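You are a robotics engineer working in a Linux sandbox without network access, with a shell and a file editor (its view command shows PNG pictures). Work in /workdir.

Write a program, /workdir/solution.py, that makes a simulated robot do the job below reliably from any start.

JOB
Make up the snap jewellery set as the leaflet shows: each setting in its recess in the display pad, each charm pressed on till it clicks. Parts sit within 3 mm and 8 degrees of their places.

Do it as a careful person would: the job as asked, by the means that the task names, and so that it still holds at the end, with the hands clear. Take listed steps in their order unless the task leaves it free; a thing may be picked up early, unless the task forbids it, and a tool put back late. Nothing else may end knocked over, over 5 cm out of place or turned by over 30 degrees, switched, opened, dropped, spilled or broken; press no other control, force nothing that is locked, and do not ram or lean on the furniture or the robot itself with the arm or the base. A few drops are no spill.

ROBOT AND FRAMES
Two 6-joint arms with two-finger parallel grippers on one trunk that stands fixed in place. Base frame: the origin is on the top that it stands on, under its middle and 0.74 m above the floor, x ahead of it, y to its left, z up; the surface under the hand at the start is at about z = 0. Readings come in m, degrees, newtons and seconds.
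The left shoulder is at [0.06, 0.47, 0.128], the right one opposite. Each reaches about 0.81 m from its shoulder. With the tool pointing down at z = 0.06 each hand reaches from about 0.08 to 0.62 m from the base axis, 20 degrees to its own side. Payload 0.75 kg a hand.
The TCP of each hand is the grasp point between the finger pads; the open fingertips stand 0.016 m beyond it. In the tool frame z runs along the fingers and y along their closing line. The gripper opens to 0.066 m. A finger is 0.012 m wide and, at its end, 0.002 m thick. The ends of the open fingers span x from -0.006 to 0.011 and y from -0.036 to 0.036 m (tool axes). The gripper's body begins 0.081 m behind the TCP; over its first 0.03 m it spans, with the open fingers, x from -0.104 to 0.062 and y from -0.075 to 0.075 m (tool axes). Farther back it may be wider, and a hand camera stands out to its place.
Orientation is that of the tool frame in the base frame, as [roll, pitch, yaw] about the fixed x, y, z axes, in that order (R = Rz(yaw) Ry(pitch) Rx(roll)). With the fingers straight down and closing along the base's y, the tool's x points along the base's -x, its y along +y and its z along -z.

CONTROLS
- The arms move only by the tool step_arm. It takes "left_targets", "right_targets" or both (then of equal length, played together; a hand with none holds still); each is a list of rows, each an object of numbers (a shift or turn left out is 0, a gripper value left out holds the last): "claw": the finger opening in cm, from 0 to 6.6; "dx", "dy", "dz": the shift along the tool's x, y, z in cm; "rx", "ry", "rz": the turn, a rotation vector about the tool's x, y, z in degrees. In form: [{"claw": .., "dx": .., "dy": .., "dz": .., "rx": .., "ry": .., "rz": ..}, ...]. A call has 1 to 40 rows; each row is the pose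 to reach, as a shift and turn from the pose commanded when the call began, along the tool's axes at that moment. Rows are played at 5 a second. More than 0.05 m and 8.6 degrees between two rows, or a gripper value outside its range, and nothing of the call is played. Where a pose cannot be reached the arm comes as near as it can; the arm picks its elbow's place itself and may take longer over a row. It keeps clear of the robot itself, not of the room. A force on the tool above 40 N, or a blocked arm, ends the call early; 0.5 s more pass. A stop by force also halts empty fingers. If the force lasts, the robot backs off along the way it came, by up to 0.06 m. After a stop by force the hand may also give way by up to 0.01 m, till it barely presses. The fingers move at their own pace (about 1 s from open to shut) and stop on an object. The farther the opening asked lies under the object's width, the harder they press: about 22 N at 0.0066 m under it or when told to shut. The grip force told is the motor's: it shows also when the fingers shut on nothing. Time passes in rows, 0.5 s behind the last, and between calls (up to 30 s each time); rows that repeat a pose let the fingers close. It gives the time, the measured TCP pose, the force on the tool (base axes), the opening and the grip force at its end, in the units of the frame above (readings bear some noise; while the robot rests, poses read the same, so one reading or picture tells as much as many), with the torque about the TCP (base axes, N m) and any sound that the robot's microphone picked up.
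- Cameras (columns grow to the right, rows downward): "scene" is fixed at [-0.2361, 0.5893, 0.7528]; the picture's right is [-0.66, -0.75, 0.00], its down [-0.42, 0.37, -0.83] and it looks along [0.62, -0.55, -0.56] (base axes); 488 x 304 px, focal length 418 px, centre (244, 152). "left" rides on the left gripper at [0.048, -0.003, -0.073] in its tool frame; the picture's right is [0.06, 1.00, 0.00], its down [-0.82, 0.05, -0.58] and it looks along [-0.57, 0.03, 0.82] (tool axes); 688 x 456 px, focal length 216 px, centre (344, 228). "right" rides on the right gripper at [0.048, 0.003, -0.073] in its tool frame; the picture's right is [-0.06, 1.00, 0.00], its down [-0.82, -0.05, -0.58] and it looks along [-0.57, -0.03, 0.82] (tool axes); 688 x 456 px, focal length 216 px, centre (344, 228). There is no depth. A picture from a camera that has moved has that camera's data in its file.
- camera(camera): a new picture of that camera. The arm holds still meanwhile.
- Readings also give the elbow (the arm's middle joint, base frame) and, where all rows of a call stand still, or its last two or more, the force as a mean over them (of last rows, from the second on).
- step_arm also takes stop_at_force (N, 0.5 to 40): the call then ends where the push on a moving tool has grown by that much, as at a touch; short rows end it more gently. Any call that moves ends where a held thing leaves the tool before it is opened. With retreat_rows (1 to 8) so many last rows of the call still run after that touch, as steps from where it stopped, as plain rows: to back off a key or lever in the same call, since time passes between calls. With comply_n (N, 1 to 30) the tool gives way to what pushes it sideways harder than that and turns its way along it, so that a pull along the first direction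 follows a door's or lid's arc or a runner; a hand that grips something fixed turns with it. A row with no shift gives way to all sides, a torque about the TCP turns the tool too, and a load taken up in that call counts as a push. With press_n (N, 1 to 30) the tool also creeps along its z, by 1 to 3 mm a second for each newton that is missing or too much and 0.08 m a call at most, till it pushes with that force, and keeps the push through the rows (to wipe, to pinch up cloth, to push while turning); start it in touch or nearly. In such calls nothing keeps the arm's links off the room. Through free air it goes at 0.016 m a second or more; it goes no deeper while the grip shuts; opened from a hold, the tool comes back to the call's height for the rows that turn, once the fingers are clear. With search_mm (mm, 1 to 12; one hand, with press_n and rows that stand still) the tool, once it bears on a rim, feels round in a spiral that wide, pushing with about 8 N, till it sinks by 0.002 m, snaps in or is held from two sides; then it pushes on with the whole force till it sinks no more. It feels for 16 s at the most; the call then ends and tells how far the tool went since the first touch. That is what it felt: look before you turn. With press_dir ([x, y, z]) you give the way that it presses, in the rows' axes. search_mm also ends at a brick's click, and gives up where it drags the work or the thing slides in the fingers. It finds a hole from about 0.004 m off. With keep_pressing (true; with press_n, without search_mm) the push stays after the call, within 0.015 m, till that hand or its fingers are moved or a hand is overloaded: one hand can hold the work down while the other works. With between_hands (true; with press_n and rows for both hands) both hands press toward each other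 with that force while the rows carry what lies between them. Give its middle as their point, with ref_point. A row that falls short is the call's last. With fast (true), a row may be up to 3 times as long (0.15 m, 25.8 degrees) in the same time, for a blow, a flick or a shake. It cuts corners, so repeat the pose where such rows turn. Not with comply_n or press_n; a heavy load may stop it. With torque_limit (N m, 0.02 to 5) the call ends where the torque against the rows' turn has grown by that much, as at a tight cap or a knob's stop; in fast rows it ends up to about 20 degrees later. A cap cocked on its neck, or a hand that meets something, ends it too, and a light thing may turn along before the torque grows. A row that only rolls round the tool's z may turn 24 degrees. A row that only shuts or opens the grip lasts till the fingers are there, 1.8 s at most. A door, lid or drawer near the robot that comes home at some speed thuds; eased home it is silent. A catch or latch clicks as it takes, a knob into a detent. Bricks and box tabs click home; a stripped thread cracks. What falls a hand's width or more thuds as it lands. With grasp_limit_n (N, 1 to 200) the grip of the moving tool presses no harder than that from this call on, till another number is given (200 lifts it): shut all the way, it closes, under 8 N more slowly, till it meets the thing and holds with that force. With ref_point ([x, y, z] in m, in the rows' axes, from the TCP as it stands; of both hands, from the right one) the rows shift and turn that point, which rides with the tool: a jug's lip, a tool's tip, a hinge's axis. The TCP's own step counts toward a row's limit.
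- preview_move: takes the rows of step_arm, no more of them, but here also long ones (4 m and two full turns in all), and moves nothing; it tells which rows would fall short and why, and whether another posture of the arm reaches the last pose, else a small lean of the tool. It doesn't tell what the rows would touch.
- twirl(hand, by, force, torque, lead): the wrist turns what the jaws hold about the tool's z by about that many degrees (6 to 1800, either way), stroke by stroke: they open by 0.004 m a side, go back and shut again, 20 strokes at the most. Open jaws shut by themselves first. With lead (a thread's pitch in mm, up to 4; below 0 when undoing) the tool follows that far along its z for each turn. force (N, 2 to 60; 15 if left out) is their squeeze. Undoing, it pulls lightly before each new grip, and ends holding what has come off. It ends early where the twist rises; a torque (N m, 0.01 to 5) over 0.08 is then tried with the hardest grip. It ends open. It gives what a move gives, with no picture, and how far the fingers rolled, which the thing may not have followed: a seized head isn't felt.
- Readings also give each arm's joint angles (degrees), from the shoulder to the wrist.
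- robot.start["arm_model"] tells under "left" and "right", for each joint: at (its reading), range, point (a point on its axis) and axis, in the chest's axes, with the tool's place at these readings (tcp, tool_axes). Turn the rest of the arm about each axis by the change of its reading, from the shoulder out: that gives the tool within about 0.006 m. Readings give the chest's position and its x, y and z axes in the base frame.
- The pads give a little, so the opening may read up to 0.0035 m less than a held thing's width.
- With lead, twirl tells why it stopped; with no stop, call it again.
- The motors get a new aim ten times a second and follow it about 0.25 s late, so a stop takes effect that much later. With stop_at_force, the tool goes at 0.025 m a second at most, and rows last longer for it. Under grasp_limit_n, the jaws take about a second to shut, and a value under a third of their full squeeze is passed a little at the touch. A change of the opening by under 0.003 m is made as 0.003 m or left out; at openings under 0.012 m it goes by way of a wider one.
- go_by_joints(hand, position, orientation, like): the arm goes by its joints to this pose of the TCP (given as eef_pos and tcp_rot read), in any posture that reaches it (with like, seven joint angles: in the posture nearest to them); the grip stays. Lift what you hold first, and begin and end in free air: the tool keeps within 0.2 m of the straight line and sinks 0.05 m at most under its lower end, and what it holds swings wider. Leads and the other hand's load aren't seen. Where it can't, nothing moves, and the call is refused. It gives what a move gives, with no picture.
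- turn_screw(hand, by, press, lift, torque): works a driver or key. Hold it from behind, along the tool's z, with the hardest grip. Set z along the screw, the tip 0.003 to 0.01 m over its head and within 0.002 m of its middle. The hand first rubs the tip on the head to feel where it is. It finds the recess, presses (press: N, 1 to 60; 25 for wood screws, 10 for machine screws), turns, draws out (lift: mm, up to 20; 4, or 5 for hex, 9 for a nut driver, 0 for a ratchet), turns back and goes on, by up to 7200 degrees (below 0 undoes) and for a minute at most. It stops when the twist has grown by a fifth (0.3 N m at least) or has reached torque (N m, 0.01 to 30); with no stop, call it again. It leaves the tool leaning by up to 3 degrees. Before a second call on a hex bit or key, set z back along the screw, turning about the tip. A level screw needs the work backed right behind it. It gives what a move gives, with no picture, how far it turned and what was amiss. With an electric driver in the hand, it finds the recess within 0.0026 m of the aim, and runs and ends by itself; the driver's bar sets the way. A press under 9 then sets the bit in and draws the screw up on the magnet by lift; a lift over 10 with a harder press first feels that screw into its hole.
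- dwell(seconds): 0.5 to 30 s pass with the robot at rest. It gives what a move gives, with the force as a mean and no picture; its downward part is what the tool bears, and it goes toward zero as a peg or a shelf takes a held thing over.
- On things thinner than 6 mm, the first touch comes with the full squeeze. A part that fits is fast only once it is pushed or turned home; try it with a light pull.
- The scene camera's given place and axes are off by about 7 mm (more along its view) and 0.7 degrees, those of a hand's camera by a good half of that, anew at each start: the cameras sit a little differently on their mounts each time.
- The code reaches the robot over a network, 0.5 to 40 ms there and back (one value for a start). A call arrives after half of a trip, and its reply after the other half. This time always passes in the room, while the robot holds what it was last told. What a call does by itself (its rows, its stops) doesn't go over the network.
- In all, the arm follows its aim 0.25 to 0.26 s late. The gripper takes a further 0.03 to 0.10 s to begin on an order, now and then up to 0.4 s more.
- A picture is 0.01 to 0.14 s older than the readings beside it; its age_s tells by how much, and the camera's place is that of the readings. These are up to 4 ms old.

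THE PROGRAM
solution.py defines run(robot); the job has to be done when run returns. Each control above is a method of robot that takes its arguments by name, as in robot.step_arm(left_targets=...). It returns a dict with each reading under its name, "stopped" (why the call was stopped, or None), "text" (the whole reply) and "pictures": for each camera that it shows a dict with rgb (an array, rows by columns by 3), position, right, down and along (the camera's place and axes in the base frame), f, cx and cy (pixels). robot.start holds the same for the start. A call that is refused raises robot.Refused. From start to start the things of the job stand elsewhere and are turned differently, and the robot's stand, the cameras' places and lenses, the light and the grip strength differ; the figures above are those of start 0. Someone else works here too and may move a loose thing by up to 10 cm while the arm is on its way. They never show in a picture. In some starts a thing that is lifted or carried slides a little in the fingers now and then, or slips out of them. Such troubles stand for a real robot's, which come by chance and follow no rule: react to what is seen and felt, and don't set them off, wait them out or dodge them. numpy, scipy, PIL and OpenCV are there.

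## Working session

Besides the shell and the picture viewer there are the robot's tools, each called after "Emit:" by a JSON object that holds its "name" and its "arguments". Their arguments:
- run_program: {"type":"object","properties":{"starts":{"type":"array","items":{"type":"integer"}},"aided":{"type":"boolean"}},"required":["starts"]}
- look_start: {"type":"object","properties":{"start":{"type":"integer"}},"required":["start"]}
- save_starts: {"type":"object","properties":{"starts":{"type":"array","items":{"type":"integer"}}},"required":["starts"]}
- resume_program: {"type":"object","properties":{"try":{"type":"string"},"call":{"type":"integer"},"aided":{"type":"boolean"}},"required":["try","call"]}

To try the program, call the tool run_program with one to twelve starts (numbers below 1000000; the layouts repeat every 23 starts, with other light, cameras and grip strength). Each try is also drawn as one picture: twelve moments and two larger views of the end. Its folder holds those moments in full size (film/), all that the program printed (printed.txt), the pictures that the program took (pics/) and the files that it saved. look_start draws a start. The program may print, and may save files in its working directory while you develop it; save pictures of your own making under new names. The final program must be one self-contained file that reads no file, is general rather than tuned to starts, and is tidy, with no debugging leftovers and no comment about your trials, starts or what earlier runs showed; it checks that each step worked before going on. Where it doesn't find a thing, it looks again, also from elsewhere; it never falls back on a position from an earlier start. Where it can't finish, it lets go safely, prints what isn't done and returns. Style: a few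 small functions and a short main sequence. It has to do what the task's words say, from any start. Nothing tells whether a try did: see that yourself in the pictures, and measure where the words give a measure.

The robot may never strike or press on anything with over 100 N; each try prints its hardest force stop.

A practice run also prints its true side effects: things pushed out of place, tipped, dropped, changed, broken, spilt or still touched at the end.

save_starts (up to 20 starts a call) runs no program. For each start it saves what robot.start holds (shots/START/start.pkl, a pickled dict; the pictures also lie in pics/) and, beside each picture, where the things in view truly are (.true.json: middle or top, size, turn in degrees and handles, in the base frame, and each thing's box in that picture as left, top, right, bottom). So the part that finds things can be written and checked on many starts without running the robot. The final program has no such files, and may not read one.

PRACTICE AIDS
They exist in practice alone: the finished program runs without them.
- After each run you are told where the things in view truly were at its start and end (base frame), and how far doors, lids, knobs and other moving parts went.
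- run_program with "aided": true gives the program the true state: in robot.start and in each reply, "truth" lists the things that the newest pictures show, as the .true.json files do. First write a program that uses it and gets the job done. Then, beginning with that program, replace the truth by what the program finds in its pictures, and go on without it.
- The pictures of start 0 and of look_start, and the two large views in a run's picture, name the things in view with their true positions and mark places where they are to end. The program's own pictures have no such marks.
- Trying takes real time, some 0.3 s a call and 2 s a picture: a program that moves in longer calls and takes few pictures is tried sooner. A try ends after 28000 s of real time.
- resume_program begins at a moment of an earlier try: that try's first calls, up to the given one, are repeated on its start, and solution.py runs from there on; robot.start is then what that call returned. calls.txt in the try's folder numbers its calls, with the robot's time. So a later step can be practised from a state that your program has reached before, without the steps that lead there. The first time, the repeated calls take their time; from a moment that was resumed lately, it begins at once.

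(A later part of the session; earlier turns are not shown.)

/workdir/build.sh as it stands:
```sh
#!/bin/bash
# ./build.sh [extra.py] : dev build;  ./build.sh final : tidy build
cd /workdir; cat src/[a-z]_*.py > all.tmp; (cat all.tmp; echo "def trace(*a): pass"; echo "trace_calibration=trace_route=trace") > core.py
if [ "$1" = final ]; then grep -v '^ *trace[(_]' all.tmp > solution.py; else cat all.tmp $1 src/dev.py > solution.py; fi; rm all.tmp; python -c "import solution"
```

```bash
cd /workdir && cat src/j_job.py src/dev.py t51.py; cat d.sh stat.sh
```

```text
# ---------------------------------------------------------------- the assembly

ATTEMPTS = 7
# Where to look for the pad, one after the other: x, y and the camera's roll.
PAD_SEARCH = [(0.33, -0.2, 45), (0.3, -0.2, -30), (0.3, -0.4, 0), (0.25, 0.0, 0)]
# Where to look at a held part and its place from, in the tool's axes from straight above.
ASIDE = [(0, 0, 0), (-0.025, 0, 0), (-0.035, 0.01, -0.02), (-0.01, -0.02, -0.03)]


def track_pad(view, bench):
    """Bring the pad's place, and that of what is mounted on it, up to date; False if unseen."""
    pose, count, share = refine([view.without(bench.mounted())], bench.pad_edges(), bench.pad,
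                                (3 * MM, 3 * MM, 1e-5, 1e-5, 1e-5, 0.02), (6, 3, 2))
    trace("   pad", count, round(share, 2), ((pose - bench.pad)[:2, 3] / MM).round(1))
    if share < 0.4 or count < 30:
        return False
    bench.move_pad(pose)
    return True


def take_aim(arm, bench, pose, setting=None):
    """Over where the held part is to go, see exactly where it, the pad and its setting are."""
    for aside in ASIDE[1:] if setting else ASIDE:
        travel(arm, bench, arm.solve(raised(pose @ inverse(arm.load.held), 0.04) @ frame(aside)))
        view = arm.look()
        if check_hold(view, arm.load) and track_pad(view.without([arm.load]), bench):
            view = view.without([arm.load] + bench.mounted(charms_only=True))
            if setting is None or setting.sight(view, IN_RECESS):
                return
    raise Mishap("it and its place do not both show")


def check_seat(arm, bench, setting, place, sunk):
    """See that a setting lies in its recess; more strictly so if it was not felt to sink."""
    for distance, lean in ((0.08, 0), (0.12, 20)):
        travel(arm, bench, viewpoint(arm, bench, setting.middle(), distance, lean=lean), claw=OPEN)
        view = arm.look()
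        if track_pad(view.without([setting]), bench) and setting.sight(view, ON_RECESS):
            break
    else:
        raise Mishap("it does not show in its recess")
    off = setting.rim() - apply(bench.pad @ place, setting.shape.points)
    trace("   seated", round(norm(off[:, :2]).max() / MM, 1), (off.mean(0) / MM).round(1), round(off[:, 2].max() / MM, 1))
    high = np.ptp(off[:, 2]) > 2.2 * MM if sunk else off[:, 2].max() > 1.2 * MM
    if high or norm(off[:, :2]).max() > 2.2 * MM:
        setting.pose = level(setting.pose, FELT)
        raise Mishap("it rests on the rim of its recess")
    setting.pose = bench.pad @ place


def seat_setting(arm, bench, recess):
    """Lay the held setting into its recess, feeling round till it sinks."""
    setting, place = arm.load, raised(recess.place, -RECESS_DEPTH)
    take_aim(arm, bench, bench.pad @ place)
    goal = bench.pad @ place @ inverse(setting.held)
    span = norm(apply(setting.held, setting.shape.points)[:, :2]).max()
    arm.line_up(raised(goal, RECESS_DEPTH), 6 * MM, 0.4 * MM, span)
    trace("   above", ((arm.landing_miss(raised(goal, RECESS_DEPTH))) / MM).round(1), "roll", round(arm.q[5] / DEG))
    arm.lower(goal[:3, 3], push=1.5 * MM)
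    trace("   down", ((arm.tcp() - goal)[:3, 3] / MM).round(1), arm.push)
    for radius in (2.5, 4, 5.5):
        arm.wiggle(radius * MM)
        trace("   wiggled", ((arm.tcp() - goal)[:3, 3] / MM).round(1), arm.push)
        sunk = arm.tcp()[2, 3] < goal[2, 3] + 1.1 * MM
        if sunk:
            break
        if arm.push < 4:
            arm.press(2 * MM)
    let_go(arm, bench, bench.pad @ place)
    check_seat(arm, bench, setting, place, sunk)


def roomiest(arm, bench, setting, seat, held, width):
    """The turn about a stud that leaves the fingers the most room, with the least wrist roll."""
    boxes, options = bench.boxes(but=[setting]), []
    for turn in np.arange(0, 2 * np.pi, 15 * DEG):
        pose = seat @ flat(0, 0, 0, turn) @ inverse(held)
        room = min(room_at(arm, pose, width, boxes), 7 * MM)
        if room > 0:
            options.append((0.7 * abs(arm.solve(pose)[5]) - room / MM, turn))
    if not options:
        raise Mishap("the stud is out of reach")
    return flat(0, 0, 0, min(options)[1])


def press_home(arm, most):
    """Push down in steps till the charm snaps or the push has reached `most` newtons."""
    for _ in range(most // 4):
        if arm.snapped or arm.push > most - 2:
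            break
        arm.press(4 * MM)
        trace("     =", (arm.tcp()[2, 3] / MM).round(1), arm.push, arm.snapped)


def press_with_tips(arm, charm):
    """Press on the charm's top with the shut fingers."""
    trace("   tips")
    arm.grip(0)
    goal = tool_pose(apply(charm.pose, (0, 0, CHARM_TOP)), yaw_of(arm.tcp()) + np.pi) @ frame(-PADS)
    arm.line_up(goal, 10 * MM, 0.7 * MM)
    arm.lower(goal[:3, 3], push=2 * MM)
    press_home(arm, 32)
    back_off(arm, 0.03)


def mount_charm(arm, bench, setting, x, y):
    """Set the held charm on a stud and press it on till it snaps."""
    charm, stud = arm.load, flat(x * MM, y * MM, PLATE)
    stud = stud @ roomiest(arm, bench, setting, setting.pose @ stud, charm.held, charm.width + 8 * MM)
    take_aim(arm, bench, setting.pose @ stud, setting)
    goal = setting.pose @ stud @ inverse(charm.held)
    arm.snapped = False
    arm.line_up(raised(goal, STUD), 6 * MM, 0.45 * MM)
    trace("   above", ((arm.landing_miss(raised(goal, STUD))) / MM).round(1), "roll", round(arm.q[5] / DEG))
    arm.lower(goal[:3, 3], push=2 * MM)
    trace("   down", ((arm.tcp() - goal)[:3, 3] / MM).round(1), arm.push)
    if arm.tcp()[2, 3] > goal[2, 3] + 2.5 * MM:
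        arm.wiggle(2.5 * MM)
    press_home(arm, 22)
    trace("   end", ((arm.tcp() - goal)[:3, 3] / MM).round(1), arm.push, arm.snapped)
    let_go(arm, bench, setting.pose @ stud, 0.03)
    if not arm.snapped and charm.sight(arm.look()):
        press_with_tips(arm, charm)
    if not arm.snapped:
        raise Mishap("it did not snap on")


def empty_hands(arms, bench):
    """Put down what is still held and draw the hands back."""
    for arm in arms:
        if arm.load:
            bench.trouble_spot, arm.load.pose = arm.tcp()[:3, 3], arm.tcp() @ arm.load.held
            if arm.width > arm.load.width - 4 * MM:
                back_off(arm, 0.03)
                put_down(arm, bench, staging_place(arm, arms[0], bench))
            arm.load = None
        if arm.tcp()[2, 3] < 0.06:
            arm.grip(arm.width + 8 * MM)
            back_off(arm)


def recover(arms, bench):
    """After a mishap, free the hands and see where the pad and the parts near by now lie."""
    right, left = arms
    empty_hands(arms, bench)
    park(left, bench)
    for view in look_from(right, bench, [viewpoint(right, bench, bench.pad[:3, 3], 0.2)]):
        bench.sight_leaflet(view)
        pose = sight_pad(view, bench)
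        if pose is not None and norm(apply(pose - bench.pad, FELT_EDGE[0])[:, :2]).max() > 4 * MM:
            trace("!!! pad moved", (pose - bench.pad)[:3, 3].round(3))
            bench.move_pad(level(pose, FELT))
    look_round(right, bench, bench.trouble_spot)


def carry_out(arms, bench, step):
    """Fetch a step's part and fit it, looking for it again and starting over if that goes wrong."""
    right, recess = arms[0], LEAFLET[step.recess]
    for attempt in range(ATTEMPTS):
        try:
            if attempt:
                recover(arms, bench)
            search(arms, bench, step.kind, -12 * attempt - 20, anew=attempt in (3, 5))
            part = fetch(arms, bench, step.kind, None if step.stud else bench.pad @ recess.place)
            if step.stud:
                mount_charm(right, bench, bench.done[STEPS[step.recess]], *step.stud)
            else:
                seat_setting(right, bench, recess)
            bench.loose.remove(part)
            bench.done[step] = part
            return
        except (Mishap, right.robot.Refused) as trouble:
            print(f"{describe(step)}: {trouble}")
    raise Mishap(f"{ATTEMPTS} attempts were in vain")


def describe(step):
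    setting = LEAFLET[step.recess].kind
    return f"{step.kind} charm on the {setting}" if step.stud else f"{setting} into its recess"


def find_bench(arms):
    """Look for the pad and measure the right arm against it; returns the bench, or None."""
    right, left = arms
    for x, y, roll in PAD_SEARCH:
        guess = Bench(flat(x, y, FELT), arms)
        park(left, guess)
        for view in look_from(right, guess, [viewpoint(right, guess, guess.pad[:3, 3], 0.26, roll)]):
            pose = sight_pad(view, guess)
            if pose is not None:
                # The camera is not yet true enough to tell a slight turn from none.
                yaw = yaw_of(pose) if abs(yaw_of(pose)) > 7 * DEG else 0
                pad = flat(pose[0, 3], pose[1, 3], FELT, yaw)
                fit_errors(right, [(view, view.edges(guess.pad_edges(), pose, 2), pad)])
                bench = Bench(pad, arms)
                bench.sight_leaflet(view)
                if calibrate(right, bench):
                    trace_calibration(right, pad)
                    bench.furniture[len(FURNITURE):] = robot_boxes(arms)
                    return bench
    return None


def inspect(arm, bench):
    """Look the set over; charms that show in their place from no side are not done after all."""
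    unseen = [step for step in bench.done if step.stud]
    for roll, side, lean in ((0, 0, 0), (0, 25, 15), (0, -25, 15), (70, 0, 30), (-70, 0, -15)):
        q = viewpoint(arm, bench, bench.pad[:3, 3], 0.13, roll, side, lean)
        for view in look_from(arm, bench, [q] if unseen else []):
            unseen = [step for step in unseen
                      if locate_charm(view, step.kind, bench.done[step].pose, 4 * MM) is None]
            trace("   unseen", len(unseen))
    for step in unseen:
        del bench.done[step]


def withdraw(arms, bench):
    """Leave both hands empty and clear of the work, whatever has gone before."""
    for _ in range(3):
        try:
            empty_hands(arms, bench)
            for arm in arms:
                park(arm, bench)
            return
        except (Mishap, arms[0].robot.Refused) as trouble:
            print(f"Withdrawing: {trouble}")


def run(robot):
    arms = Arm(robot, "right"), Arm(robot, "left")
    bench = find_bench(arms)
    if bench is None:
        print("Nothing is done: the display pad was not found.")
        return
    try:
        survey(arms[0], bench)
        for step in STEPS:
            carry_out(arms, bench, step)
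        inspect(arms[0], bench)
    except (Mishap, robot.Refused) as trouble:
        print(f"Giving up: {trouble}")
    withdraw(arms, bench)
    print("Not done: " + "; ".join(map(describe, bench.to_do())) if bench.to_do() else "All done.")


# ---- dev wrapper
import pickle, traceback, time
class Logged:
    def __init__(s, robot):
        s.r=robot; s.start=robot.start; s.Refused=robot.Refused; s.log=[('start',None,robot.start)]
    def __getattr__(s,name):
        f=getattr(s.r,name)
        def g(**k):
            r=f(**k); s.log.append((name,k,r)); return r
        return g
    def note(s,tag,data): s.log.append(('note',tag,data))
_look=Arm.look
def _logged_look(self):
    import sys
    v=_look(self); f=sys._getframe(1); tag=f.f_code.co_name
    if tag=='look_from': tag=f.f_back.f_code.co_name
    self.robot.note(tag,(v.q,v.width,self.errors.copy())); return v
Arm.look=_logged_look
_run=run
_print=print; printed=[]; CUR=[]
def trace(*a):
    l=' '.join(map(str,a)); printed.append((sum(x[0]!="note" for x in CUR[0].log)-1 if CUR else 0,l))
    if not CUR: _print(l)
def print(*a): trace('!!!',*a)
def trace_route(n,m,room,ends):
    if n==8: trace('   route',m,round(room/MM),round(ends/MM))
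def trace_calibration(arm,pad): arm.robot.note('calib',(arm.errors,pad))
def run(robot):
    R=Logged(robot); t=time.time(); CUR.append(R)
    try: _run(R)
    except Exception: print(traceback.format_exc()[-600:])
    open('detail.txt','w').write(''.join(f'[{n}] {l}\n' for n,l in printed))
    for n,l in printed:
        if l.startswith('!!!'): _print(n,l[4:].replace('the move was stopped: stopped in ','').replace('; the commanded pose is now the measured one',''))
    _print('real',round(time.time()-t),'cpu',round(time.process_time()),'calls',len(R.log))
    pickle.dump(R.log,open('log.pkl','wb'))
Arm.landing_miss=lambda s,p:(s.tcp(s.landing(p[:3,3])*(0,1,0,0,0,0)+s.q*(1,0,1,1,1,1))-p)[:3,3]
from dev import *
import json,glob,sys
PAD={4:(0.275,-0.188),8:(0.275,-0.238),11:(0.325,-0.238)}
LEAF={3:(0.493,-0.083,3.4),14:(0.565,-0.252,0.7),12:(0.543,-0.206,3.4)}
def setup(s):
    r=Fake(); r.start=pickle.load(open(f'shots/{s}/start.pkl','rb')); arms=Arm(r,'right'),Arm(r,'left')
    T={}
    for f in glob.glob(f'shots/{s}/pics/*.true.json'):
        for t in json.load(open(f))['things']: T[(t['name'],tuple(t['centre']))]=t
    b=Bench(flat(*PAD.get(s,(0.375,-0.188)),FELT),arms)
    l=LEAF.get(s); b.furniture[0]=((flat(l[0],l[1],0,l[2]*DEG) if l else b.floor@flat(0.16,0))@BOARD[0],BOARD[1])
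    for t in T.values():
        k=KIND.get(t['name']) or ('snap charm' in t['name'] and t['name'].split()[0])
        if k: b.loose.append(Thing(k,level(part_pose(t,np.eye(4)),0)))
    return arms,b
if __name__=='__main__':
  for s in map(int,sys.argv[1:]):
    arms,b=setup(s); out=[]; t0=time.time()
    for step in STEPS:
        rec=LEAFLET[step.recess]; target=None if step.stud else b.pad@rec.place
        things=[t for t in b.loose if t.kind==step.kind]
        if not things: continue
        th=min(things,key=lambda t:norm((t.pose-b.pad)[:2,3])); o=''
        try:
            for i in range(4):
                p=plan_grip(arms,b,th,target); room=room_at(p.arm,th.pose@p.hold,p.width+th.spare,b.boxes(but=[th]))
                if not p.direct or room<0.005: o+=f"{p.arm.side[0]}{round(np.arccos(-p.hold[2,2])/DEG)}{'S' if p.width<0.01 else ''}{'D' if p.direct else ''}/{room/MM:.0f} "
                if p.direct: break
                b.loose.remove(th); th.held,th.width=inverse(p.hold),p.width; p.arm.load=th; th.pose=staging_place(p.arm,arms[0],b); p.arm.load=None; b.loose.append(th)
        except Mishap as e: o+='!!!'+str(e)
        if o: out.append(f'{step.kind}:{o}')
        if th in b.loose: b.loose.remove(th)
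        th.pose=b.pad@raised(rec.place,-RECESS_DEPTH)@(flat(step.stud[0]*MM,step.stud[1]*MM,PLATE) if step.stud else np.eye(4)); b.done[step]=th
    print(s,round(time.time()-t0),' '.join(out),flush=True)
#!/bin/bash
# d.sh RUN START FROM TO [grep -v pattern]
awk -v a=$3 -v b=$4 '{n=substr($1,2)+0} n>=a&&n<=b' runs/$1_start$2/detail.txt | grep -v "${5:-zzz}" | sed 's/  */ /g;s/\[ /[/g' | awk '{if($1==p){$1="";printf ";%s",$0}else{p=$1;printf " %s",$0}}'; echo; echo
#!/bin/bash
# seat statistics
for d in runs/$1_*; do echo "== $d"; awk '/slide (right|left)|pendant (right|left)|heart (right|left)|earring (right|left)/{if(l)print l; l=$1" "$2" "$3" "$4" "$5} /pink (right|left)/{exit} / above| down| wiggled| seated| held| grip|!!!/{$1=""; l=l" |"$0} END{print l}' $d/detail.txt | sed 's/  */ /g;s/\[ /[/g'; done
```

```bash
cd /workdir && ./build.sh && (timeout 560 python t51.py $(seq 0 22) 2>&1 | tail -30)
```

```text
0 8 slide:r22/12  pendant:l0/4 
1 4 
2 9 slide:l14/12  earring:l0S/12 
3 8 pendant:l0/5  earring:r30/3 
4 9 green:r22/7 
5 6 slide:r22/12 
6 5 slide:l7/12 
7 15 slide:l30S/12 
8 8 slide:l0/12 
9 8 
10 7 slide:l14/12 
11 7 
12 9 slide:r22/12  pendant:l0/4 
13 9 slide:r30/12  pendant:l0/4 
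14 10 slide:r22/12  pendant:l0/12  earring:l7/6 
15 8 slide:l7/12 
16 8 slide:r22/12  earring:l14/12 
17 8 slide:r22/12  white:r22/10 
18 7 slide:l7/9 
19 7 slide:l7/12 
20 8 slide:l14/12  pendant:l0/5 
21 9 slide:l14/12  pendant:l0/7 
22 8 
```

```bash
cd /workdir && ./build.sh && tail -5 solution.py && ls runs | sed 's/_start.*//' | sort | uniq -c | tail -5
```

```text
    for n,l in printed:
        if l.startswith('!!!'): _print(n,l[4:].replace('the move was stopped: stopped in ','').replace('; the commanded pose is now the measured one',''))
    _print('real',round(time.time()-t),'cpu',round(time.process_time()),'calls',len(R.log))
    pickle.dump(R.log,open('log.pkl','wb'))
Arm.landing_miss=lambda s,p:(s.tcp(s.landing(p[:3,3])*(0,1,0,0,0,0)+s.q*(1,0,1,1,1,1))-p)[:3,3]
      1 024
      7 025
      6 026
      6 027
      5 028
```

Emit:
{"name": "run_program", "arguments": {"starts": [21,1,5,6,8,10,11,16,17,18,19,22], "aided": true}}

```text
start 21: the program ran to its end; ended at 1050 s after 657 calls; force stops 0; side effects: none; picture: runs/029_start21/film.png
truly, at the start (base frame, m): hair slide middle [0.495, 0.055, 0.006], turned -87.0 degrees; long pendant middle [0.398, 0.065, 0.006], turned -95.0 degrees; heart brooch middle [0.401, -0.007, 0.006], turned 68.0 degrees; drop earring middle [0.308, 0.061, 0.006], turned 136.0 degrees; drop earring middle [0.277, -0.006, 0.006], turned 87.0 degrees; pink snap charm middle [0.236, -0.31, 0.006], turned -23.0 degrees; white snap charm middle [0.495, -0.151, 0.006], turned -56.0 degrees; blue snap charm middle [0.305, -0.414, 0.006], turned 43.0 degrees; green snap charm middle [0.155, -0.346, 0.006], turned 115.0 degrees; white snap charm middle [0.237, -0.13, 0.006], turned 96.0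 degrees; blue snap charm middle [0.433, -0.436, 0.006], turned -155.0 degrees; green snap charm middle [0.469, -0.395, 0.006], turned 19.0 degrees; white snap charm middle [0.128, -0.301, 0.006], turned -95.0 degrees; yellow snap charm middle [0.258, -0.204, 0.006], turned -69.0 degrees; yellow snap charm middle [0.182, -0.283, 0.006], turned 18.0 degrees; moulding base plate middle [0.375, 0.374, 0.033], turned -90.0 degrees
truly, at the end (base frame, m): hair slide middle [0.427, -0.227, 0.021], turned -90.0 degrees; long pendant middle [0.351, -0.19, 0.021], turned -90.0 degrees; heart brooch middle [0.41, -0.118, 0.021], turned -90.0 degrees; drop earring middle [0.335, -0.253, 0.021], turned -90.0 degrees; drop earring middle [0.335, -0.129, 0.021], turned -88.0 degrees; pink snap charm middle [0.427, -0.182, 0.029], turned -39.0 degrees; white snap charm middle [0.427, -0.208, 0.029], turned -133.0 degrees; blue snap charm middle [0.427, -0.234, 0.029], turned 118.0 degrees; pink snap charm middle [0.427, -0.26, 0.029], turned -29.0 degrees; green snap charm middle [0.424, -0.133, 0.029], turned 131.0 degrees; white snap charm middle [0.347, -0.19, 0.029], turned 36.0 degrees; pink snap charm middle [0.373, -0.19, 0.029], turned -165.0 degrees; blue snap charm middle [0.424, -0.104, 0.029], turned -110.0 degrees; green snap charm middle [0.321, -0.191, 0.029], turned 17.0 degrees; white snap charm middle [0.399, -0.118, 0.029], turned -156.0 degrees; yellow snap charm middle [0.329, -0.129, 0.029], turned -38.0 degrees
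169 heart into its recess: it rests on the rim of its recess
272 earring into its recess: it rests on the rim of its recess
381 pink charm on the slide: the place is out of reach
657 All done.
real 1680 cpu 108 calls 792

start 1: the program ran to its end; ended at 675 s after 435 calls; force stops 0; side effects: none; picture: runs/029_start1/film.png
truly, at the start (base frame, m): hair slide middle [0.41, 0.018, 0.006], turned -95.0 degrees; long pendant middle [0.167, -0.184, 0.006], turned -70.0 degrees; heart brooch middle [0.305, 0.036, 0.006], turned -165.0 degrees; drop earring middle [0.147, 0.076, 0.006], turned -123.0 degrees; drop earring middle [0.292, -0.42, 0.006], turned -104.0 degrees; pink snap charm middle [0.152, -0.32, 0.006], turned -154.0 degrees; white snap charm middle [0.399, -0.457, 0.006], turned -90.0 degrees; blue snap charm middle [0.256, -0.201, 0.006], turned 172.0 degrees; pink snap charm middle [0.248, -0.508, 0.006], turned -135.0 degrees; green snap charm middle [0.269, -0.343, 0.006], turned -102.0 degrees; white snap charm middle [0.478, -0.378, 0.006], turned 166.0 degrees; pink snap charm middle [0.559, -0.445, 0.006], turned 17.0 degrees; blue snap charm middle [0.223, -0.303, 0.006], turned -23.0 degrees; green snap charm middle [0.361, -0.5, 0.006], turned 140.0 degrees; white snap charm middle [0.504, -0.43, 0.006], turned 155.0 degrees; yellow snap charm middle [0.204, -0.371, 0.006], turned 64.0 degrees
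truly, at the end (base frame, m): hair slide middle [0.427, -0.226, 0.021], turned -90.0 degrees; long pendant middle [0.352, -0.19, 0.021], turned -90.0 degrees; heart brooch middle [0.411, -0.118, 0.021], turned -90.0 degrees; drop earring middle [0.335, -0.252, 0.021], turned -90.0 degrees; drop earring middle [0.335, -0.128, 0.021], turned -89.0 degrees; pink snap charm middle [0.427, -0.181, 0.029], turned -169.0 degrees; white snap charm middle [0.347, -0.19, 0.029], turned -76.0 degrees; blue snap charm middle [0.427, -0.233, 0.029], turned -113.0 degrees; pink snap charm middle [0.373, -0.19, 0.029], turned -89.0 degrees; green snap charm middle [0.321, -0.19, 0.029], turned -118.0 degrees; white snap charm middle [0.427, -0.207, 0.029], turned -119.0 degrees; pink snap charm middle [0.427, -0.259, 0.029], turned 75.0 degrees; blue snap charm middle [0.425, -0.104, 0.029], turned -23.0 degrees; green snap charm middle [0.425, -0.133, 0.029], turned -146.0 degrees; white snap charm middle [0.4, -0.118, 0.029], turned -40.0 degrees; yellow snap charm middle [0.329, -0.129, 0.029], turned 80.0 degrees
232 pink charm on the slide: the fingers did not close on it
435 All done.
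real 1184 cpu 70 calls 526

start 5: the program ran to its end; ended at 733 s after 482 calls; force stops 0; side effects: none; picture: runs/029_start5/film.png
truly, at the start (base frame, m): hair slide middle [0.491, 0.028, 0.006], turned -102.0 degrees; long pendant middle [0.382, -0.006, 0.006], turned 175.0 degrees; heart brooch middle [0.233, -0.114, 0.006], turned -121.0 degrees; drop earring middle [0.188, -0.019, 0.006], turned 70.0 degrees; drop earring middle [0.32, 0.011, 0.006], turned 113.0 degrees; pink snap charm middle [0.347, -0.539, 0.006], turned 153.0 degrees; white snap charm middle [0.186, -0.346, 0.006], turned -85.0 degrees; blue snap charm middle [0.272, -0.545, 0.006], turned -153.0 degrees; pink snap charm middle [0.28, -0.381, 0.006], turned -170.0 degrees; green snap charm middle [0.377, -0.382, 0.006], turned -82.0 degrees; white snap charm middle [0.219, -0.281, 0.006], turned -130.0 degrees; pink snap charm middle [0.353, -0.42, 0.006], turned 127.0 degrees; blue snap charm middle [0.539, -0.445, 0.006], turned 165.0 degrees; green snap charm middle [0.387, -0.468, 0.006], turned 59.0 degrees; white snap charm middle [0.488, -0.163, 0.006], turned -2.0 degrees; yellow snap charm middle [0.197, -0.215, 0.006], turned 138.0 degrees
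truly, at the end (base frame, m): hair slide middle [0.427, -0.227, 0.021], turned -91.0 degrees; long pendant middle [0.352, -0.19, 0.021], turned -89.0 degrees; heart brooch middle [0.411, -0.118, 0.021], turned -91.0 degrees; drop earring middle [0.336, -0.252, 0.021], turned -86.0 degrees; drop earring middle [0.337, -0.128, 0.021], turned -91.0 degrees; pink snap charm middle [0.374, -0.19, 0.029], turned -146.0 degrees; white snap charm middle [0.4, -0.118, 0.029], turned -131.0 degrees; blue snap charm middle [0.425, -0.104, 0.029], turned -93.0 degrees; pink snap charm middle [0.428, -0.182, 0.029], turned -156.0 degrees; green snap charm middle [0.322, -0.19, 0.029], turned -84.0 degrees; white snap charm middle [0.348, -0.19, 0.029], turned -173.0 degrees; pink snap charm middle [0.427, -0.26, 0.029], turned -159.0 degrees; blue snap charm middle [0.427, -0.234, 0.029], turned -91.0 degrees; green snap charm middle [0.424, -0.133, 0.029], turned 118.0 degrees; white snap charm middle [0.428, -0.208, 0.029], turned 88.0 degrees; yellow snap charm middle [0.329, -0.253, 0.029], turned 107.0 degrees
102 pendant into its recess: stopped in row 6 (right hand): the held thing left the tool
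482 All done.
real 1279 cpu 72 calls 577

start 6: the program ran to its end; ended at 837 s after 539 calls; force stops 0; side effects: none; picture: runs/029_start6/film.png
truly, at the start (base frame, m): hair slide middle [0.472, 0.029, 0.006], turned -66.0 degrees; long pendant middle [0.26, 0.021, 0.006], turned -2.0 degrees; heart brooch middle [0.355, 0.025, 0.006], turned 26.0 degrees; drop earring middle [0.186, -0.227, 0.006], turned 56.0 degrees; drop earring middle [0.215, -0.31, 0.006], turned -70.0 degrees; pink snap charm middle [0.249, -0.139, 0.006], turned -17.0 degrees; white snap charm middle [0.398, -0.346, 0.006], turned 153.0 degrees; blue snap charm middle [0.455, -0.569, 0.006], turned 36.0 degrees; pink snap charm middle [0.42, -0.407, 0.006], turned -30.0 degrees; green snap charm middle [0.088, -0.311, 0.006], turned -96.0 degrees; white snap charm middle [0.59, -0.479, 0.006], turned -42.0 degrees; blue snap charm middle [0.499, -0.165, 0.006], turned 166.0 degrees; white snap charm middle [0.317, -0.4, 0.006], turned -180.0 degrees; yellow snap charm middle [0.373, -0.448, 0.006], turned 52.0 degrees; moulding base plate middle [0.375, 0.374, 0.033], turned -90.0 degrees; mould box leaflet middle [0.639, 0.374, 0.133], turned -90.0 degrees
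truly, at the end (base frame, m): hair slide middle [0.425, -0.229, 0.021], turned -89.0 degrees; long pendant middle [0.35, -0.193, 0.021], turned -89.0 degrees; heart brooch middle [0.408, -0.121, 0.021], turned -87.0 degrees; drop earring middle [0.333, -0.132, 0.021], turned -88.0 degrees; drop earring middle [0.333, -0.256, 0.021], turned -88.0 degrees; pink snap charm middle [0.424, -0.184, 0.029], turned -32.0 degrees; white snap charm middle [0.424, -0.21, 0.029], turned -131.0 degrees; blue snap charm middle [0.422, -0.106, 0.029], turned 22.0 degrees; pink snap charm middle [0.371, -0.193, 0.029], turned 17.0 degrees; green snap charm middle [0.423, -0.135, 0.029], turned -81.0 degrees; white snap charm middle [0.397, -0.122, 0.029], turned 156.0 degrees; pink snap charm middle [0.425, -0.262, 0.029], turned 127.0 degrees; blue snap charm middle [0.425, -0.236, 0.029], turned -163.0 degrees; green snap charm middle [0.319, -0.193, 0.029], turned 71.0 degrees; white snap charm middle [0.345, -0.193, 0.029], turned 165.0 degrees; yellow snap charm middle [0.326, -0.132, 0.029], turned -176.0 degrees
165 heart into its recess: it rests on the rim of its recess
539 All done.
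real 1427 cpu 84 calls 646

start 8: the program ran to its end; ended at 738 s after 461 calls; force stops 0; side effects: none; picture: runs/029_start8/film.png
truly, at the start (base frame, m): hair slide middle [0.434, 0.065, 0.006], turned 175.0 degrees; long pendant middle [0.331, -0.004, 0.006], turned -89.0 degrees; heart brooch middle [0.26, -0.072, 0.006], turned -22.0 degrees; drop earring middle [0.079, -0.043, 0.006], turned 38.0 degrees; drop earring middle [0.104, -0.211, 0.006], turned -148.0 degrees; pink snap charm middle [0.13, -0.356, 0.006], turned 80.0 degrees; white snap charm middle [0.396, -0.212, 0.006], turned 55.0 degrees; blue snap charm middle [0.313, -0.483, 0.006], turned -154.0 degrees; pink snap charm middle [-0.022, -0.31, 0.006], turned 45.0 degrees; green snap charm middle [0.292, -0.387, 0.006], turned 163.0 degrees; white snap charm middle [0.353, -0.38, 0.006], turned 93.0 degrees; pink snap charm middle [0.207, -0.481, 0.006], turned 15.0 degrees; blue snap charm middle [0.337, -0.533, 0.006], turned 119.0 degrees; green snap charm middle [0.533, -0.541, 0.006], turned -165.0 degrees; white snap charm middle [0.395, -0.549, 0.006], turned 50.0 degrees; yellow snap charm middle [0.383, -0.42, 0.006], turned 164.0 degrees
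truly, at the end (base frame, m): hair slide middle [0.327, -0.276, 0.021], turned -90.0 degrees; long pendant middle [0.252, -0.239, 0.021], turned -90.0 degrees; heart brooch middle [0.311, -0.168, 0.021], turned -90.0 degrees; drop earring middle [0.236, -0.303, 0.021], turned -90.0 degrees; drop earring middle [0.235, -0.179, 0.021], turned -90.0 degrees; pink snap charm middle [0.328, -0.231, 0.029], turned 64.0 degrees; white snap charm middle [0.327, -0.257, 0.029], turned -21.0 degrees; blue snap charm middle [0.327, -0.283, 0.029], turned -64.0 degrees; pink snap charm middle [0.274, -0.24, 0.029], turned -30.0 degrees; green snap charm middle [0.222, -0.239, 0.029], turned 87.0 degrees; white snap charm middle [0.248, -0.239, 0.029], turned 18.0 degrees; pink snap charm middle [0.327, -0.309, 0.029], turned -45.0 degrees; green snap charm middle [0.325, -0.183, 0.029], turned -46.0 degrees; yellow snap charm middle [0.229, -0.303, 0.029], turned -167.0 degrees; yellow snap charm middle [0.229, -0.179, 0.029], turned -33.0 degrees; mould box leaflet middle [0.539, 0.324, 0.133], turned -90.0 degrees
185 earring into its recess: it rests on the rim of its recess
461 All done.
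real 1369 cpu 84 calls 566

start 10: the program ran to its end; ended at 752 s after 484 calls; force stops 0; side effects: none; picture: runs/029_start10/film.png
truly, at the start (base frame, m): hair slide middle [0.498, 0.059, 0.006], turned -94.0 degrees; long pendant middle [0.363, -0.001, 0.006], turned -170.0 degrees; heart brooch middle [0.295, -0.025, 0.006], turned -91.0 degrees; drop earring middle [0.234, -0.173, 0.006], turned 9.0 degrees; drop earring middle [0.17, -0.177, 0.006], turned 144.0 degrees; pink snap charm middle [0.363, -0.349, 0.006], turned -178.0 degrees; white snap charm middle [0.488, -0.152, 0.006], turned 117.0 degrees; blue snap charm middle [0.269, -0.36, 0.006], turned -112.0 degrees; pink snap charm middle [0.334, -0.464, 0.006], turned -161.0 degrees; green snap charm middle [0.476, -0.492, 0.006], turned -148.0 degrees; white snap charm middle [0.225, -0.519, 0.006], turned 101.0 degrees; pink snap charm middle [0.116, -0.266, 0.006], turned 132.0 degrees; blue snap charm middle [0.23, -0.246, 0.006], turned 109.0 degrees; green snap charm middle [0.342, -0.559, 0.006], turned -28.0 degrees; white snap charm middle [0.504, -0.374, 0.006], turned -85.0 degrees; yellow snap charm middle [0.227, -0.392, 0.006], turned 15.0 degrees
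truly, at the end (base frame, m): hair slide middle [0.427, -0.226, 0.021], turned -90.0 degrees; long pendant middle [0.351, -0.19, 0.021], turned -90.0 degrees; heart brooch middle [0.411, -0.118, 0.021], turned -90.0 degrees; drop earring middle [0.335, -0.128, 0.021], turned -89.0 degrees; drop earring middle [0.335, -0.252, 0.021], turned -92.0 degrees; pink snap charm middle [0.427, -0.181, 0.029], turned -163.0 degrees; white snap charm middle [0.427, -0.207, 0.029], turned -152.0 degrees; blue snap charm middle [0.424, -0.104, 0.029], turned -98.0 degrees; pink snap charm middle [0.373, -0.19, 0.029], turned -115.0 degrees; green snap charm middle [0.321, -0.19, 0.029], turned -134.0 degrees; white snap charm middle [0.399, -0.118, 0.029], turned 115.0 degrees; pink snap charm middle [0.427, -0.259, 0.029], turned 132.0 degrees; blue snap charm middle [0.427, -0.233, 0.029], turned 154.0 degrees; green snap charm middle [0.424, -0.133, 0.029], turned 1.0 degrees; white snap charm middle [0.347, -0.19, 0.029], turned -131.0 degrees; yellow snap charm middle [0.329, -0.128, 0.029], turned 30.0 degrees
108 pendant into its recess: it is no longer there
484 All done.
real 1310 cpu 83 calls 585

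start 11: the program ran to its end; ended at 637 s after 409 calls; force stops 0; side effects: none; picture: runs/029_start11/film.png
truly, at the start (base frame, m): hair slide middle [0.444, -0.089, 0.006], turned -86.0 degrees; long pendant middle [0.333, 0.01, 0.006], turned -80.0 degrees; heart brooch middle [0.314, -0.072, 0.006], turned -80.0 degrees; drop earring middle [0.081, -0.021, 0.006], turned 92.0 degrees; drop earring middle [0.131, -0.131, 0.006], turned 20.0 degrees; pink snap charm middle [0.167, -0.308, 0.006], turned 26.0 degrees; white snap charm middle [0.426, -0.437, 0.006], turned 93.0 degrees; blue snap charm middle [0.157, -0.25, 0.006], turned -13.0 degrees; pink snap charm middle [0.284, -0.614, 0.006], turned 3.0 degrees; green snap charm middle [0.132, -0.195, 0.006], turned 87.0 degrees; white snap charm middle [0.456, -0.278, 0.006], turned -165.0 degrees; pink snap charm middle [0.285, -0.448, 0.006], turned -107.0 degrees; blue snap charm middle [0.209, -0.267, 0.006], turned 161.0 degrees; green snap charm middle [0.207, -0.164, 0.006], turned -147.0 degrees; white snap charm middle [0.579, -0.509, 0.006], turned 19.0 degrees; yellow snap charm middle [0.124, -0.357, 0.006], turned -37.0 degrees
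truly, at the end (base frame, m): hair slide middle [0.376, -0.277, 0.021], turned -90.0 degrees; long pendant middle [0.302, -0.24, 0.021], turned -89.0 degrees; heart brooch middle [0.361, -0.169, 0.021], turned -90.0 degrees; drop earring middle [0.285, -0.303, 0.021], turned -92.0 degrees; drop earring middle [0.286, -0.179, 0.021], turned -90.0 degrees; pink snap charm middle [0.376, -0.232, 0.029], turned 12.0 degrees; white snap charm middle [0.297, -0.24, 0.029], turned 92.0 degrees; blue snap charm middle [0.375, -0.154, 0.029], turned -28.0 degrees; pink snap charm middle [0.323, -0.24, 0.029], turned -11.0 degrees; green snap charm middle [0.375, -0.183, 0.029], turned 87.0 degrees; white snap charm middle [0.376, -0.258, 0.029], turned -134.0 degrees; pink snap charm middle [0.376, -0.31, 0.029], turned -32.0 degrees; blue snap charm middle [0.376, -0.284, 0.029], turned -139.0 degrees; white snap charm middle [0.35, -0.169, 0.029], turned -41.0 degrees; mould box leaflet middle [0.589, 0.324, 0.133], turned -90.0 degrees; moulding base plate middle [0.325, 0.324, 0.033], turned -90.0 degrees
409 All done.
real 1112 cpu 68 calls 495

start 16: the program ran to its end; ended at 944 s after 593 calls; force stops 0; side effects: none; picture: runs/029_start16/film.png
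truly, at the start (base frame, m): hair slide middle [0.502, 0.016, 0.006], turned 81.0 degrees; long pendant middle [0.29, 0.025, 0.006], turned -73.0 degrees; heart brooch middle [0.417, 0.007, 0.006], turned 179.0 degrees; drop earring middle [0.183, -0.088, 0.006], turned 74.0 degrees; drop earring middle [0.536, 0.124, 0.006], turned 43.0 degrees; pink snap charm middle [0.508, -0.113, 0.006], turned 118.0 degrees; white snap charm middle [0.24, -0.203, 0.006], turned 160.0 degrees; blue snap charm middle [0.184, -0.378, 0.006], turned -86.0 degrees; green snap charm middle [0.496, -0.375, 0.006], turned 149.0 degrees; white snap charm middle [0.28, -0.347, 0.006], turned -39.0 degrees; pink snap charm middle [0.356, -0.544, 0.006], turned -84.0 degrees; blue snap charm middle [0.209, -0.142, 0.006], turned -89.0 degrees; green snap charm middle [0.342, -0.496, 0.006], turned 54.0 degrees; white snap charm middle [0.337, -0.347, 0.006], turned 125.0 degrees; yellow snap charm middle [0.44, -0.358, 0.006], turned 39.0 degrees; yellow snap charm middle [0.419, -0.403, 0.006], turned -51.0 degrees
truly, at the end (base frame, m): hair slide middle [0.423, -0.228, 0.021], turned -90.0 degrees; long pendant middle [0.35, -0.191, 0.021], turned -90.0 degrees; heart brooch middle [0.408, -0.12, 0.021], turned -90.0 degrees; drop earring middle [0.333, -0.129, 0.021], turned -89.0 degrees; drop earring middle [0.333, -0.253, 0.021], turned -90.0 degrees; pink snap charm middle [0.423, -0.183, 0.029], turned -33.0 degrees; white snap charm middle [0.423, -0.209, 0.029], turned 176.0 degrees; blue snap charm middle [0.422, -0.105, 0.029], turned -26.0 degrees; pink snap charm middle [0.423, -0.261, 0.029], turned 131.0 degrees; green snap charm middle [0.32, -0.191, 0.029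], turned 148.0 degrees; white snap charm middle [0.346, -0.191, 0.029], turned -55.0 degrees; pink snap charm middle [0.372, -0.191, 0.029], turned -24.0 degrees; blue snap charm middle [0.423, -0.235, 0.029], turned -59.0 degrees; green snap charm middle [0.422, -0.134, 0.029], turned 114.0 degrees; white snap charm middle [0.397, -0.12, 0.029], turned 69.0 degrees; yellow snap charm middle [0.326, -0.129, 0.029], turned 84.0 degrees
75 slide into its recess: it rests on the rim of its recess
89 slide into its recess: the fingers did not close on it
593 All done.
real 1550 cpu 106 calls 719

start 17: the program ran to its end; ended at 633 s after 387 calls; force stops 0; side effects: none; picture: runs/029_start17/film.png
truly, at the start (base frame, m): hair slide middle [0.495, -0.002, 0.006], turned -86.0 degrees; long pendant middle [0.414, 0.023, 0.006], turned -36.0 degrees; heart brooch middle [0.113, 0.048, 0.006], turned 150.0 degrees; drop earring middle [0.116, -0.072, 0.006], turned 0.0 degrees; drop earring middle [0.205, 0.014, 0.006], turned -75.0 degrees; pink snap charm middle [0.39, -0.431, 0.006], turned 85.0 degrees; white snap charm middle [0.496, -0.322, 0.006], turned 165.0 degrees; blue snap charm middle [0.147, -0.271, 0.006], turned 109.0 degrees; pink snap charm middle [0.194, -0.554, 0.006], turned -120.0 degrees; green snap charm middle [0.22, -0.054, 0.006], turned 112.0 degrees; white snap charm middle [0.18, -0.446, 0.006], turned -134.0 degrees; pink snap charm middle [0.512, -0.444, 0.006], turned 26.0 degrees; blue snap charm middle [0.279, -0.424, 0.006], turned 135.0 degrees; green snap charm middle [0.489, -0.203, 0.006], turned 66.0 degrees; white snap charm middle [0.432, -0.567, 0.006], turned -15.0 degrees; yellow snap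 charm middle [0.355, -0.4, 0.006], turned -90.0 degrees
truly, at the end (base frame, m): hair slide middle [0.412, -0.247, 0.021], turned -89.0 degrees; long pendant middle [0.337, -0.212, 0.021], turned -89.0 degrees; heart brooch middle [0.394, -0.145, 0.024], turned -90.0 degrees; drop earring middle [0.116, -0.072, 0.006], turned 0.0 degrees; drop earring middle [0.205, 0.014, 0.006], turned -75.0 degrees; pink snap charm middle [0.39, -0.431, 0.006], turned 85.0 degrees; white snap charm middle [0.496, -0.322, 0.006], turned 165.0 degrees; blue snap charm middle [0.147, -0.271, 0.006], turned 109.0 degrees; pink snap charm middle [0.194, -0.554, 0.006], turned -120.0 degrees; green snap charm middle [0.22, -0.054, 0.006], turned 112.0 degrees; white snap charm middle [0.18, -0.446, 0.006], turned -134.0 degrees; pink snap charm middle [0.512, -0.444, 0.006], turned 26.0 degrees; blue snap charm middle [0.279, -0.424, 0.006], turned 135.0 degrees; green snap charm middle [0.489, -0.203, 0.006], turned 66.0 degrees; white snap charm middle [0.432, -0.567, 0.006], turned -15.0 degrees; yellow snap charm middle [0.355, -0.4, 0.006], turned -90.0 degrees
149 heart into its recess: it rests on the rim of its recess
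169 heart into its recess: stopped in row 2 (right hand): the held thing left the tool
175 pad moved [-0.004 -0.006 -0.001]
195 heart into its recess: the fingers did not close on it
200 pad moved [-0.004 -0.005 -0.001]
268 heart into its recess: the fingers did not close on it
273 pad moved [-0.006 -0.009 -0.001]
292 heart into its recess: stopped in row 2 (right hand): the held thing left the tool
366 heart into its recess: the fingers did not close on it
385 heart into its recess: stopped in row 5 (right hand): the held thing left the tool
385 Giving up: 7 attempts were in vain
387 Not done: heart into its recess; earring into its recess; earring into its recess; pink charm on the slide; white charm on the slide; blue charm on the slide; pink charm on the slide; pink charm on the pendant; white charm on the pendant; green charm on the pendant; blue charm on the heart; green charm on the heart; white charm on the heart; yellow charm on the earring; yellow charm on the earring
real 1075 cpu 131 calls 516

start 18: the program ran to its end; ended at 711 s after 451 calls; force stops 0; side effects: none; picture: runs/029_start18/film.png
truly, at the start (base frame, m): hair slide middle [0.497, 0.093, 0.006], turned -75.0 degrees; long pendant middle [0.313, -0.023, 0.006], turned -71.0 degrees; heart brooch middle [0.438, -0.022, 0.006], turned 178.0 degrees; drop earring middle [0.203, 0.002, 0.006], turned -152.0 degrees; drop earring middle [0.204, -0.079, 0.006], turned 54.0 degrees; pink snap charm middle [0.5, -0.065, 0.006], turned 118.0 degrees; white snap charm middle [0.329, -0.403, 0.006], turned -96.0 degrees; blue snap charm middle [0.266, -0.516, 0.006], turned 142.0 degrees; pink snap charm middle [0.375, -0.448, 0.006], turned -167.0 degrees;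 green snap charm middle [0.249, -0.241, 0.006], turned 59.0 degrees; white snap charm middle [0.309, -0.545, 0.006], turned 57.0 degrees; pink snap charm middle [0.478, -0.368, 0.006], turned -173.0 degrees; blue snap charm middle [0.26, -0.422, 0.006], turned 65.0 degrees; green snap charm middle [0.39, -0.496, 0.006], turned 80.0 degrees; white snap charm middle [0.197, -0.307, 0.006], turned 9.0 degrees; yellow snap charm middle [0.331, -0.496, 0.006], turned 162.0 degrees
truly, at the end (base frame, m): hair slide middle [0.427, -0.226, 0.021], turned -90.0 degrees; long pendant middle [0.352, -0.19, 0.021], turned -89.0 degrees; heart brooch middle [0.411, -0.117, 0.021], turned -91.0 degrees; drop earring middle [0.335, -0.252, 0.021], turned -90.0 degrees; drop earring middle [0.335, -0.129, 0.021], turned -91.0 degrees; pink snap charm middle [0.427, -0.181, 0.029], turned 119.0 degrees; white snap charm middle [0.347, -0.19, 0.029], turned -95.0 degrees; blue snap charm middle [0.425, -0.103, 0.029], turned -160.0 degrees; pink snap charm middle [0.373, -0.19, 0.029], turned -121.0 degrees; green snap charm middle [0.321, -0.19, 0.029], turned 28.0 degrees; white snap charm middle [0.4, -0.117, 0.029], turned 73.0 degrees; pink snap charm middle [0.427, -0.259, 0.029], turned -128.0 degrees; blue snap charm middle [0.427, -0.233, 0.029], turned 126.0 degrees; green snap charm middle [0.425, -0.132, 0.029], turned 138.0 degrees; white snap charm middle [0.427, -0.207, 0.029], turned 39.0 degrees; yellow snap charm middle [0.328, -0.252, 0.029], turned -153.0 degrees
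451 All done.
real 1241 cpu 79 calls 547

start 19: the program ran to its end; ended at 845 s after 531 calls; force stops 0; side effects: none; picture: runs/029_start19/film.png
truly, at the start (base frame, m): hair slide middle [0.454, 0.023, 0.006], turned -69.0 degrees; long pendant middle [0.213, -0.004, 0.006], turned -172.0 degrees; heart brooch middle [0.346, -0.011, 0.006], turned 111.0 degrees; drop earring middle [0.126, 0.063, 0.006], turned 95.0 degrees; drop earring middle [0.222, -0.255, 0.006], turned -50.0 degrees; pink snap charm middle [0.331, -0.584, 0.006], turned 59.0 degrees; white snap charm middle [0.304, -0.381, 0.006], turned -36.0 degrees; blue snap charm middle [0.413, -0.372, 0.006], turned -74.0 degrees; pink snap charm middle [0.255, -0.337, 0.006], turned -133.0 degrees; green snap charm middle [0.068, -0.307, 0.006], turned -69.0 degrees; white snap charm middle [0.361, -0.438, 0.006], turned 151.0 degrees; pink snap charm middle [0.254, -0.447, 0.006], turned 81.0 degrees; blue snap charm middle [0.371, -0.338, 0.006], turned -17.0 degrees; green snap charm middle [0.498, -0.108, 0.006], turned 12.0 degrees; white snap charm middle [0.494, -0.365, 0.006], turned 91.0 degrees; yellow snap charm middle [0.391, -0.511, 0.006], turned 120.0 degrees
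truly, at the end (base frame, m): hair slide middle [0.427, -0.226, 0.021], turned -90.0 degrees; long pendant middle [0.353, -0.189, 0.021], turned -90.0 degrees; heart brooch middle [0.411, -0.119, 0.021], turned -90.0 degrees; drop earring middle [0.335, -0.252, 0.021], turned -89.0 degrees; drop earring middle [0.336, -0.128, 0.021], turned -86.0 degrees; pink snap charm middle [0.375, -0.19, 0.029], turned 44.0 degrees; white snap charm middle [0.427, -0.207, 0.029], turned 38.0 degrees; blue snap charm middle [0.425, -0.104, 0.029], turned -44.0 degrees; pink snap charm middle [0.427, -0.181, 0.029], turned -119.0 degrees; green snap charm middle [0.425, -0.133, 0.029], turned -68.0 degrees; white snap charm middle [0.4, -0.119, 0.029], turned 11.0 degrees; pink snap charm middle [0.427, -0.259, 0.029], turned 156.0 degrees; blue snap charm middle [0.427, -0.233, 0.029], turned -2.0 degrees; green snap charm middle [0.323, -0.189, 0.029], turned -3.0 degrees; white snap charm middle [0.349, -0.189, 0.029], turned 121.0 degrees; yellow snap charm middle [0.329, -0.129, 0.029], turned 165.0 degrees
398 white charm on the heart: stopped in row 4 (right hand): the held thing left the tool
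411 fallen upturned [ 0.318 -0.441  0.   ] -90 False
430 fallen upturned [ 0.316 -0.41   0.   ] -90 True
445 fallen on edge [ 0.31  -0.407  0.   ] 104 True
531 All done.
real 1457 cpu 107 calls 644

start 22: the program ran to its end; ended at 701 s after 453 calls; force stops 0; side effects: none; picture: runs/029_start22/film.png
truly, at the start (base frame, m): hair slide middle [0.468, 0.012, 0.006], turned -108.0 degrees; long pendant middle [0.186, 0.038, 0.006], turned -112.0 degrees; heart brooch middle [0.208, -0.073, 0.006], turned -40.0 degrees; drop earring middle [0.297, 0.044, 0.006], turned -176.0 degrees; drop earring middle [0.497, -0.165, 0.006], turned -162.0 degrees; pink snap charm middle [0.518, -0.403, 0.006], turned 92.0 degrees; white snap charm middle [0.49, -0.306, 0.006], turned -37.0 degrees; blue snap charm middle [0.373, -0.445, 0.006], turned -34.0 degrees; pink snap charm middle [0.265, -0.379, 0.006], turned -95.0 degrees; green snap charm middle [0.495, -0.25, 0.006], turned 125.0 degrees; white snap charm middle [0.306, -0.031, 0.006], turned -109.0 degrees; pink snap charm middle [0.32, -0.363, 0.006], turned 102.0 degrees; blue snap charm middle [0.498, -0.113, 0.006], turned -101.0 degrees; green snap charm middle [0.482, -0.516, 0.006], turned 139.0 degrees; white snap charm middle [0.188, -0.364, 0.006], turned -35.0 degrees; yellow snap charm middle [0.368, -0.392, 0.006], turned 96.0 degrees
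truly, at the end (base frame, m): hair slide middle [0.426, -0.225, 0.021], turned -90.0 degrees; long pendant middle [0.352, -0.19, 0.021], turned -90.0 degrees; heart brooch middle [0.411, -0.118, 0.021], turned -91.0 degrees; drop earring middle [0.335, -0.251, 0.021], turned -90.0 degrees; drop earring middle [0.335, -0.127, 0.021], turned -90.0 degrees; pink snap charm middle [0.373, -0.19, 0.029], turned 167.0 degrees; white snap charm middle [0.426, -0.206, 0.029], turned 38.0 degrees; blue snap charm middle [0.425, -0.103, 0.029], turned 11.0 degrees; pink snap charm middle [0.426, -0.258, 0.029], turned -50.0 degrees; green snap charm middle [0.321, -0.19, 0.029], turned 125.0 degrees; white snap charm middle [0.347, -0.19, 0.029], turned -169.0 degrees; pink snap charm middle [0.427, -0.18, 0.029], turned 117.0 degrees; blue snap charm middle [0.426, -0.232, 0.029], turned 18.0 degrees; green snap charm middle [0.424, -0.132, 0.029], turned -147.0 degrees; white snap charm middle [0.399, -0.117, 0.029], turned 100.0 degrees; yellow snap charm middle [0.329, -0.127, 0.029], turned 125.0 degrees
453 All done.
real 1242 cpu 68 calls 539
```

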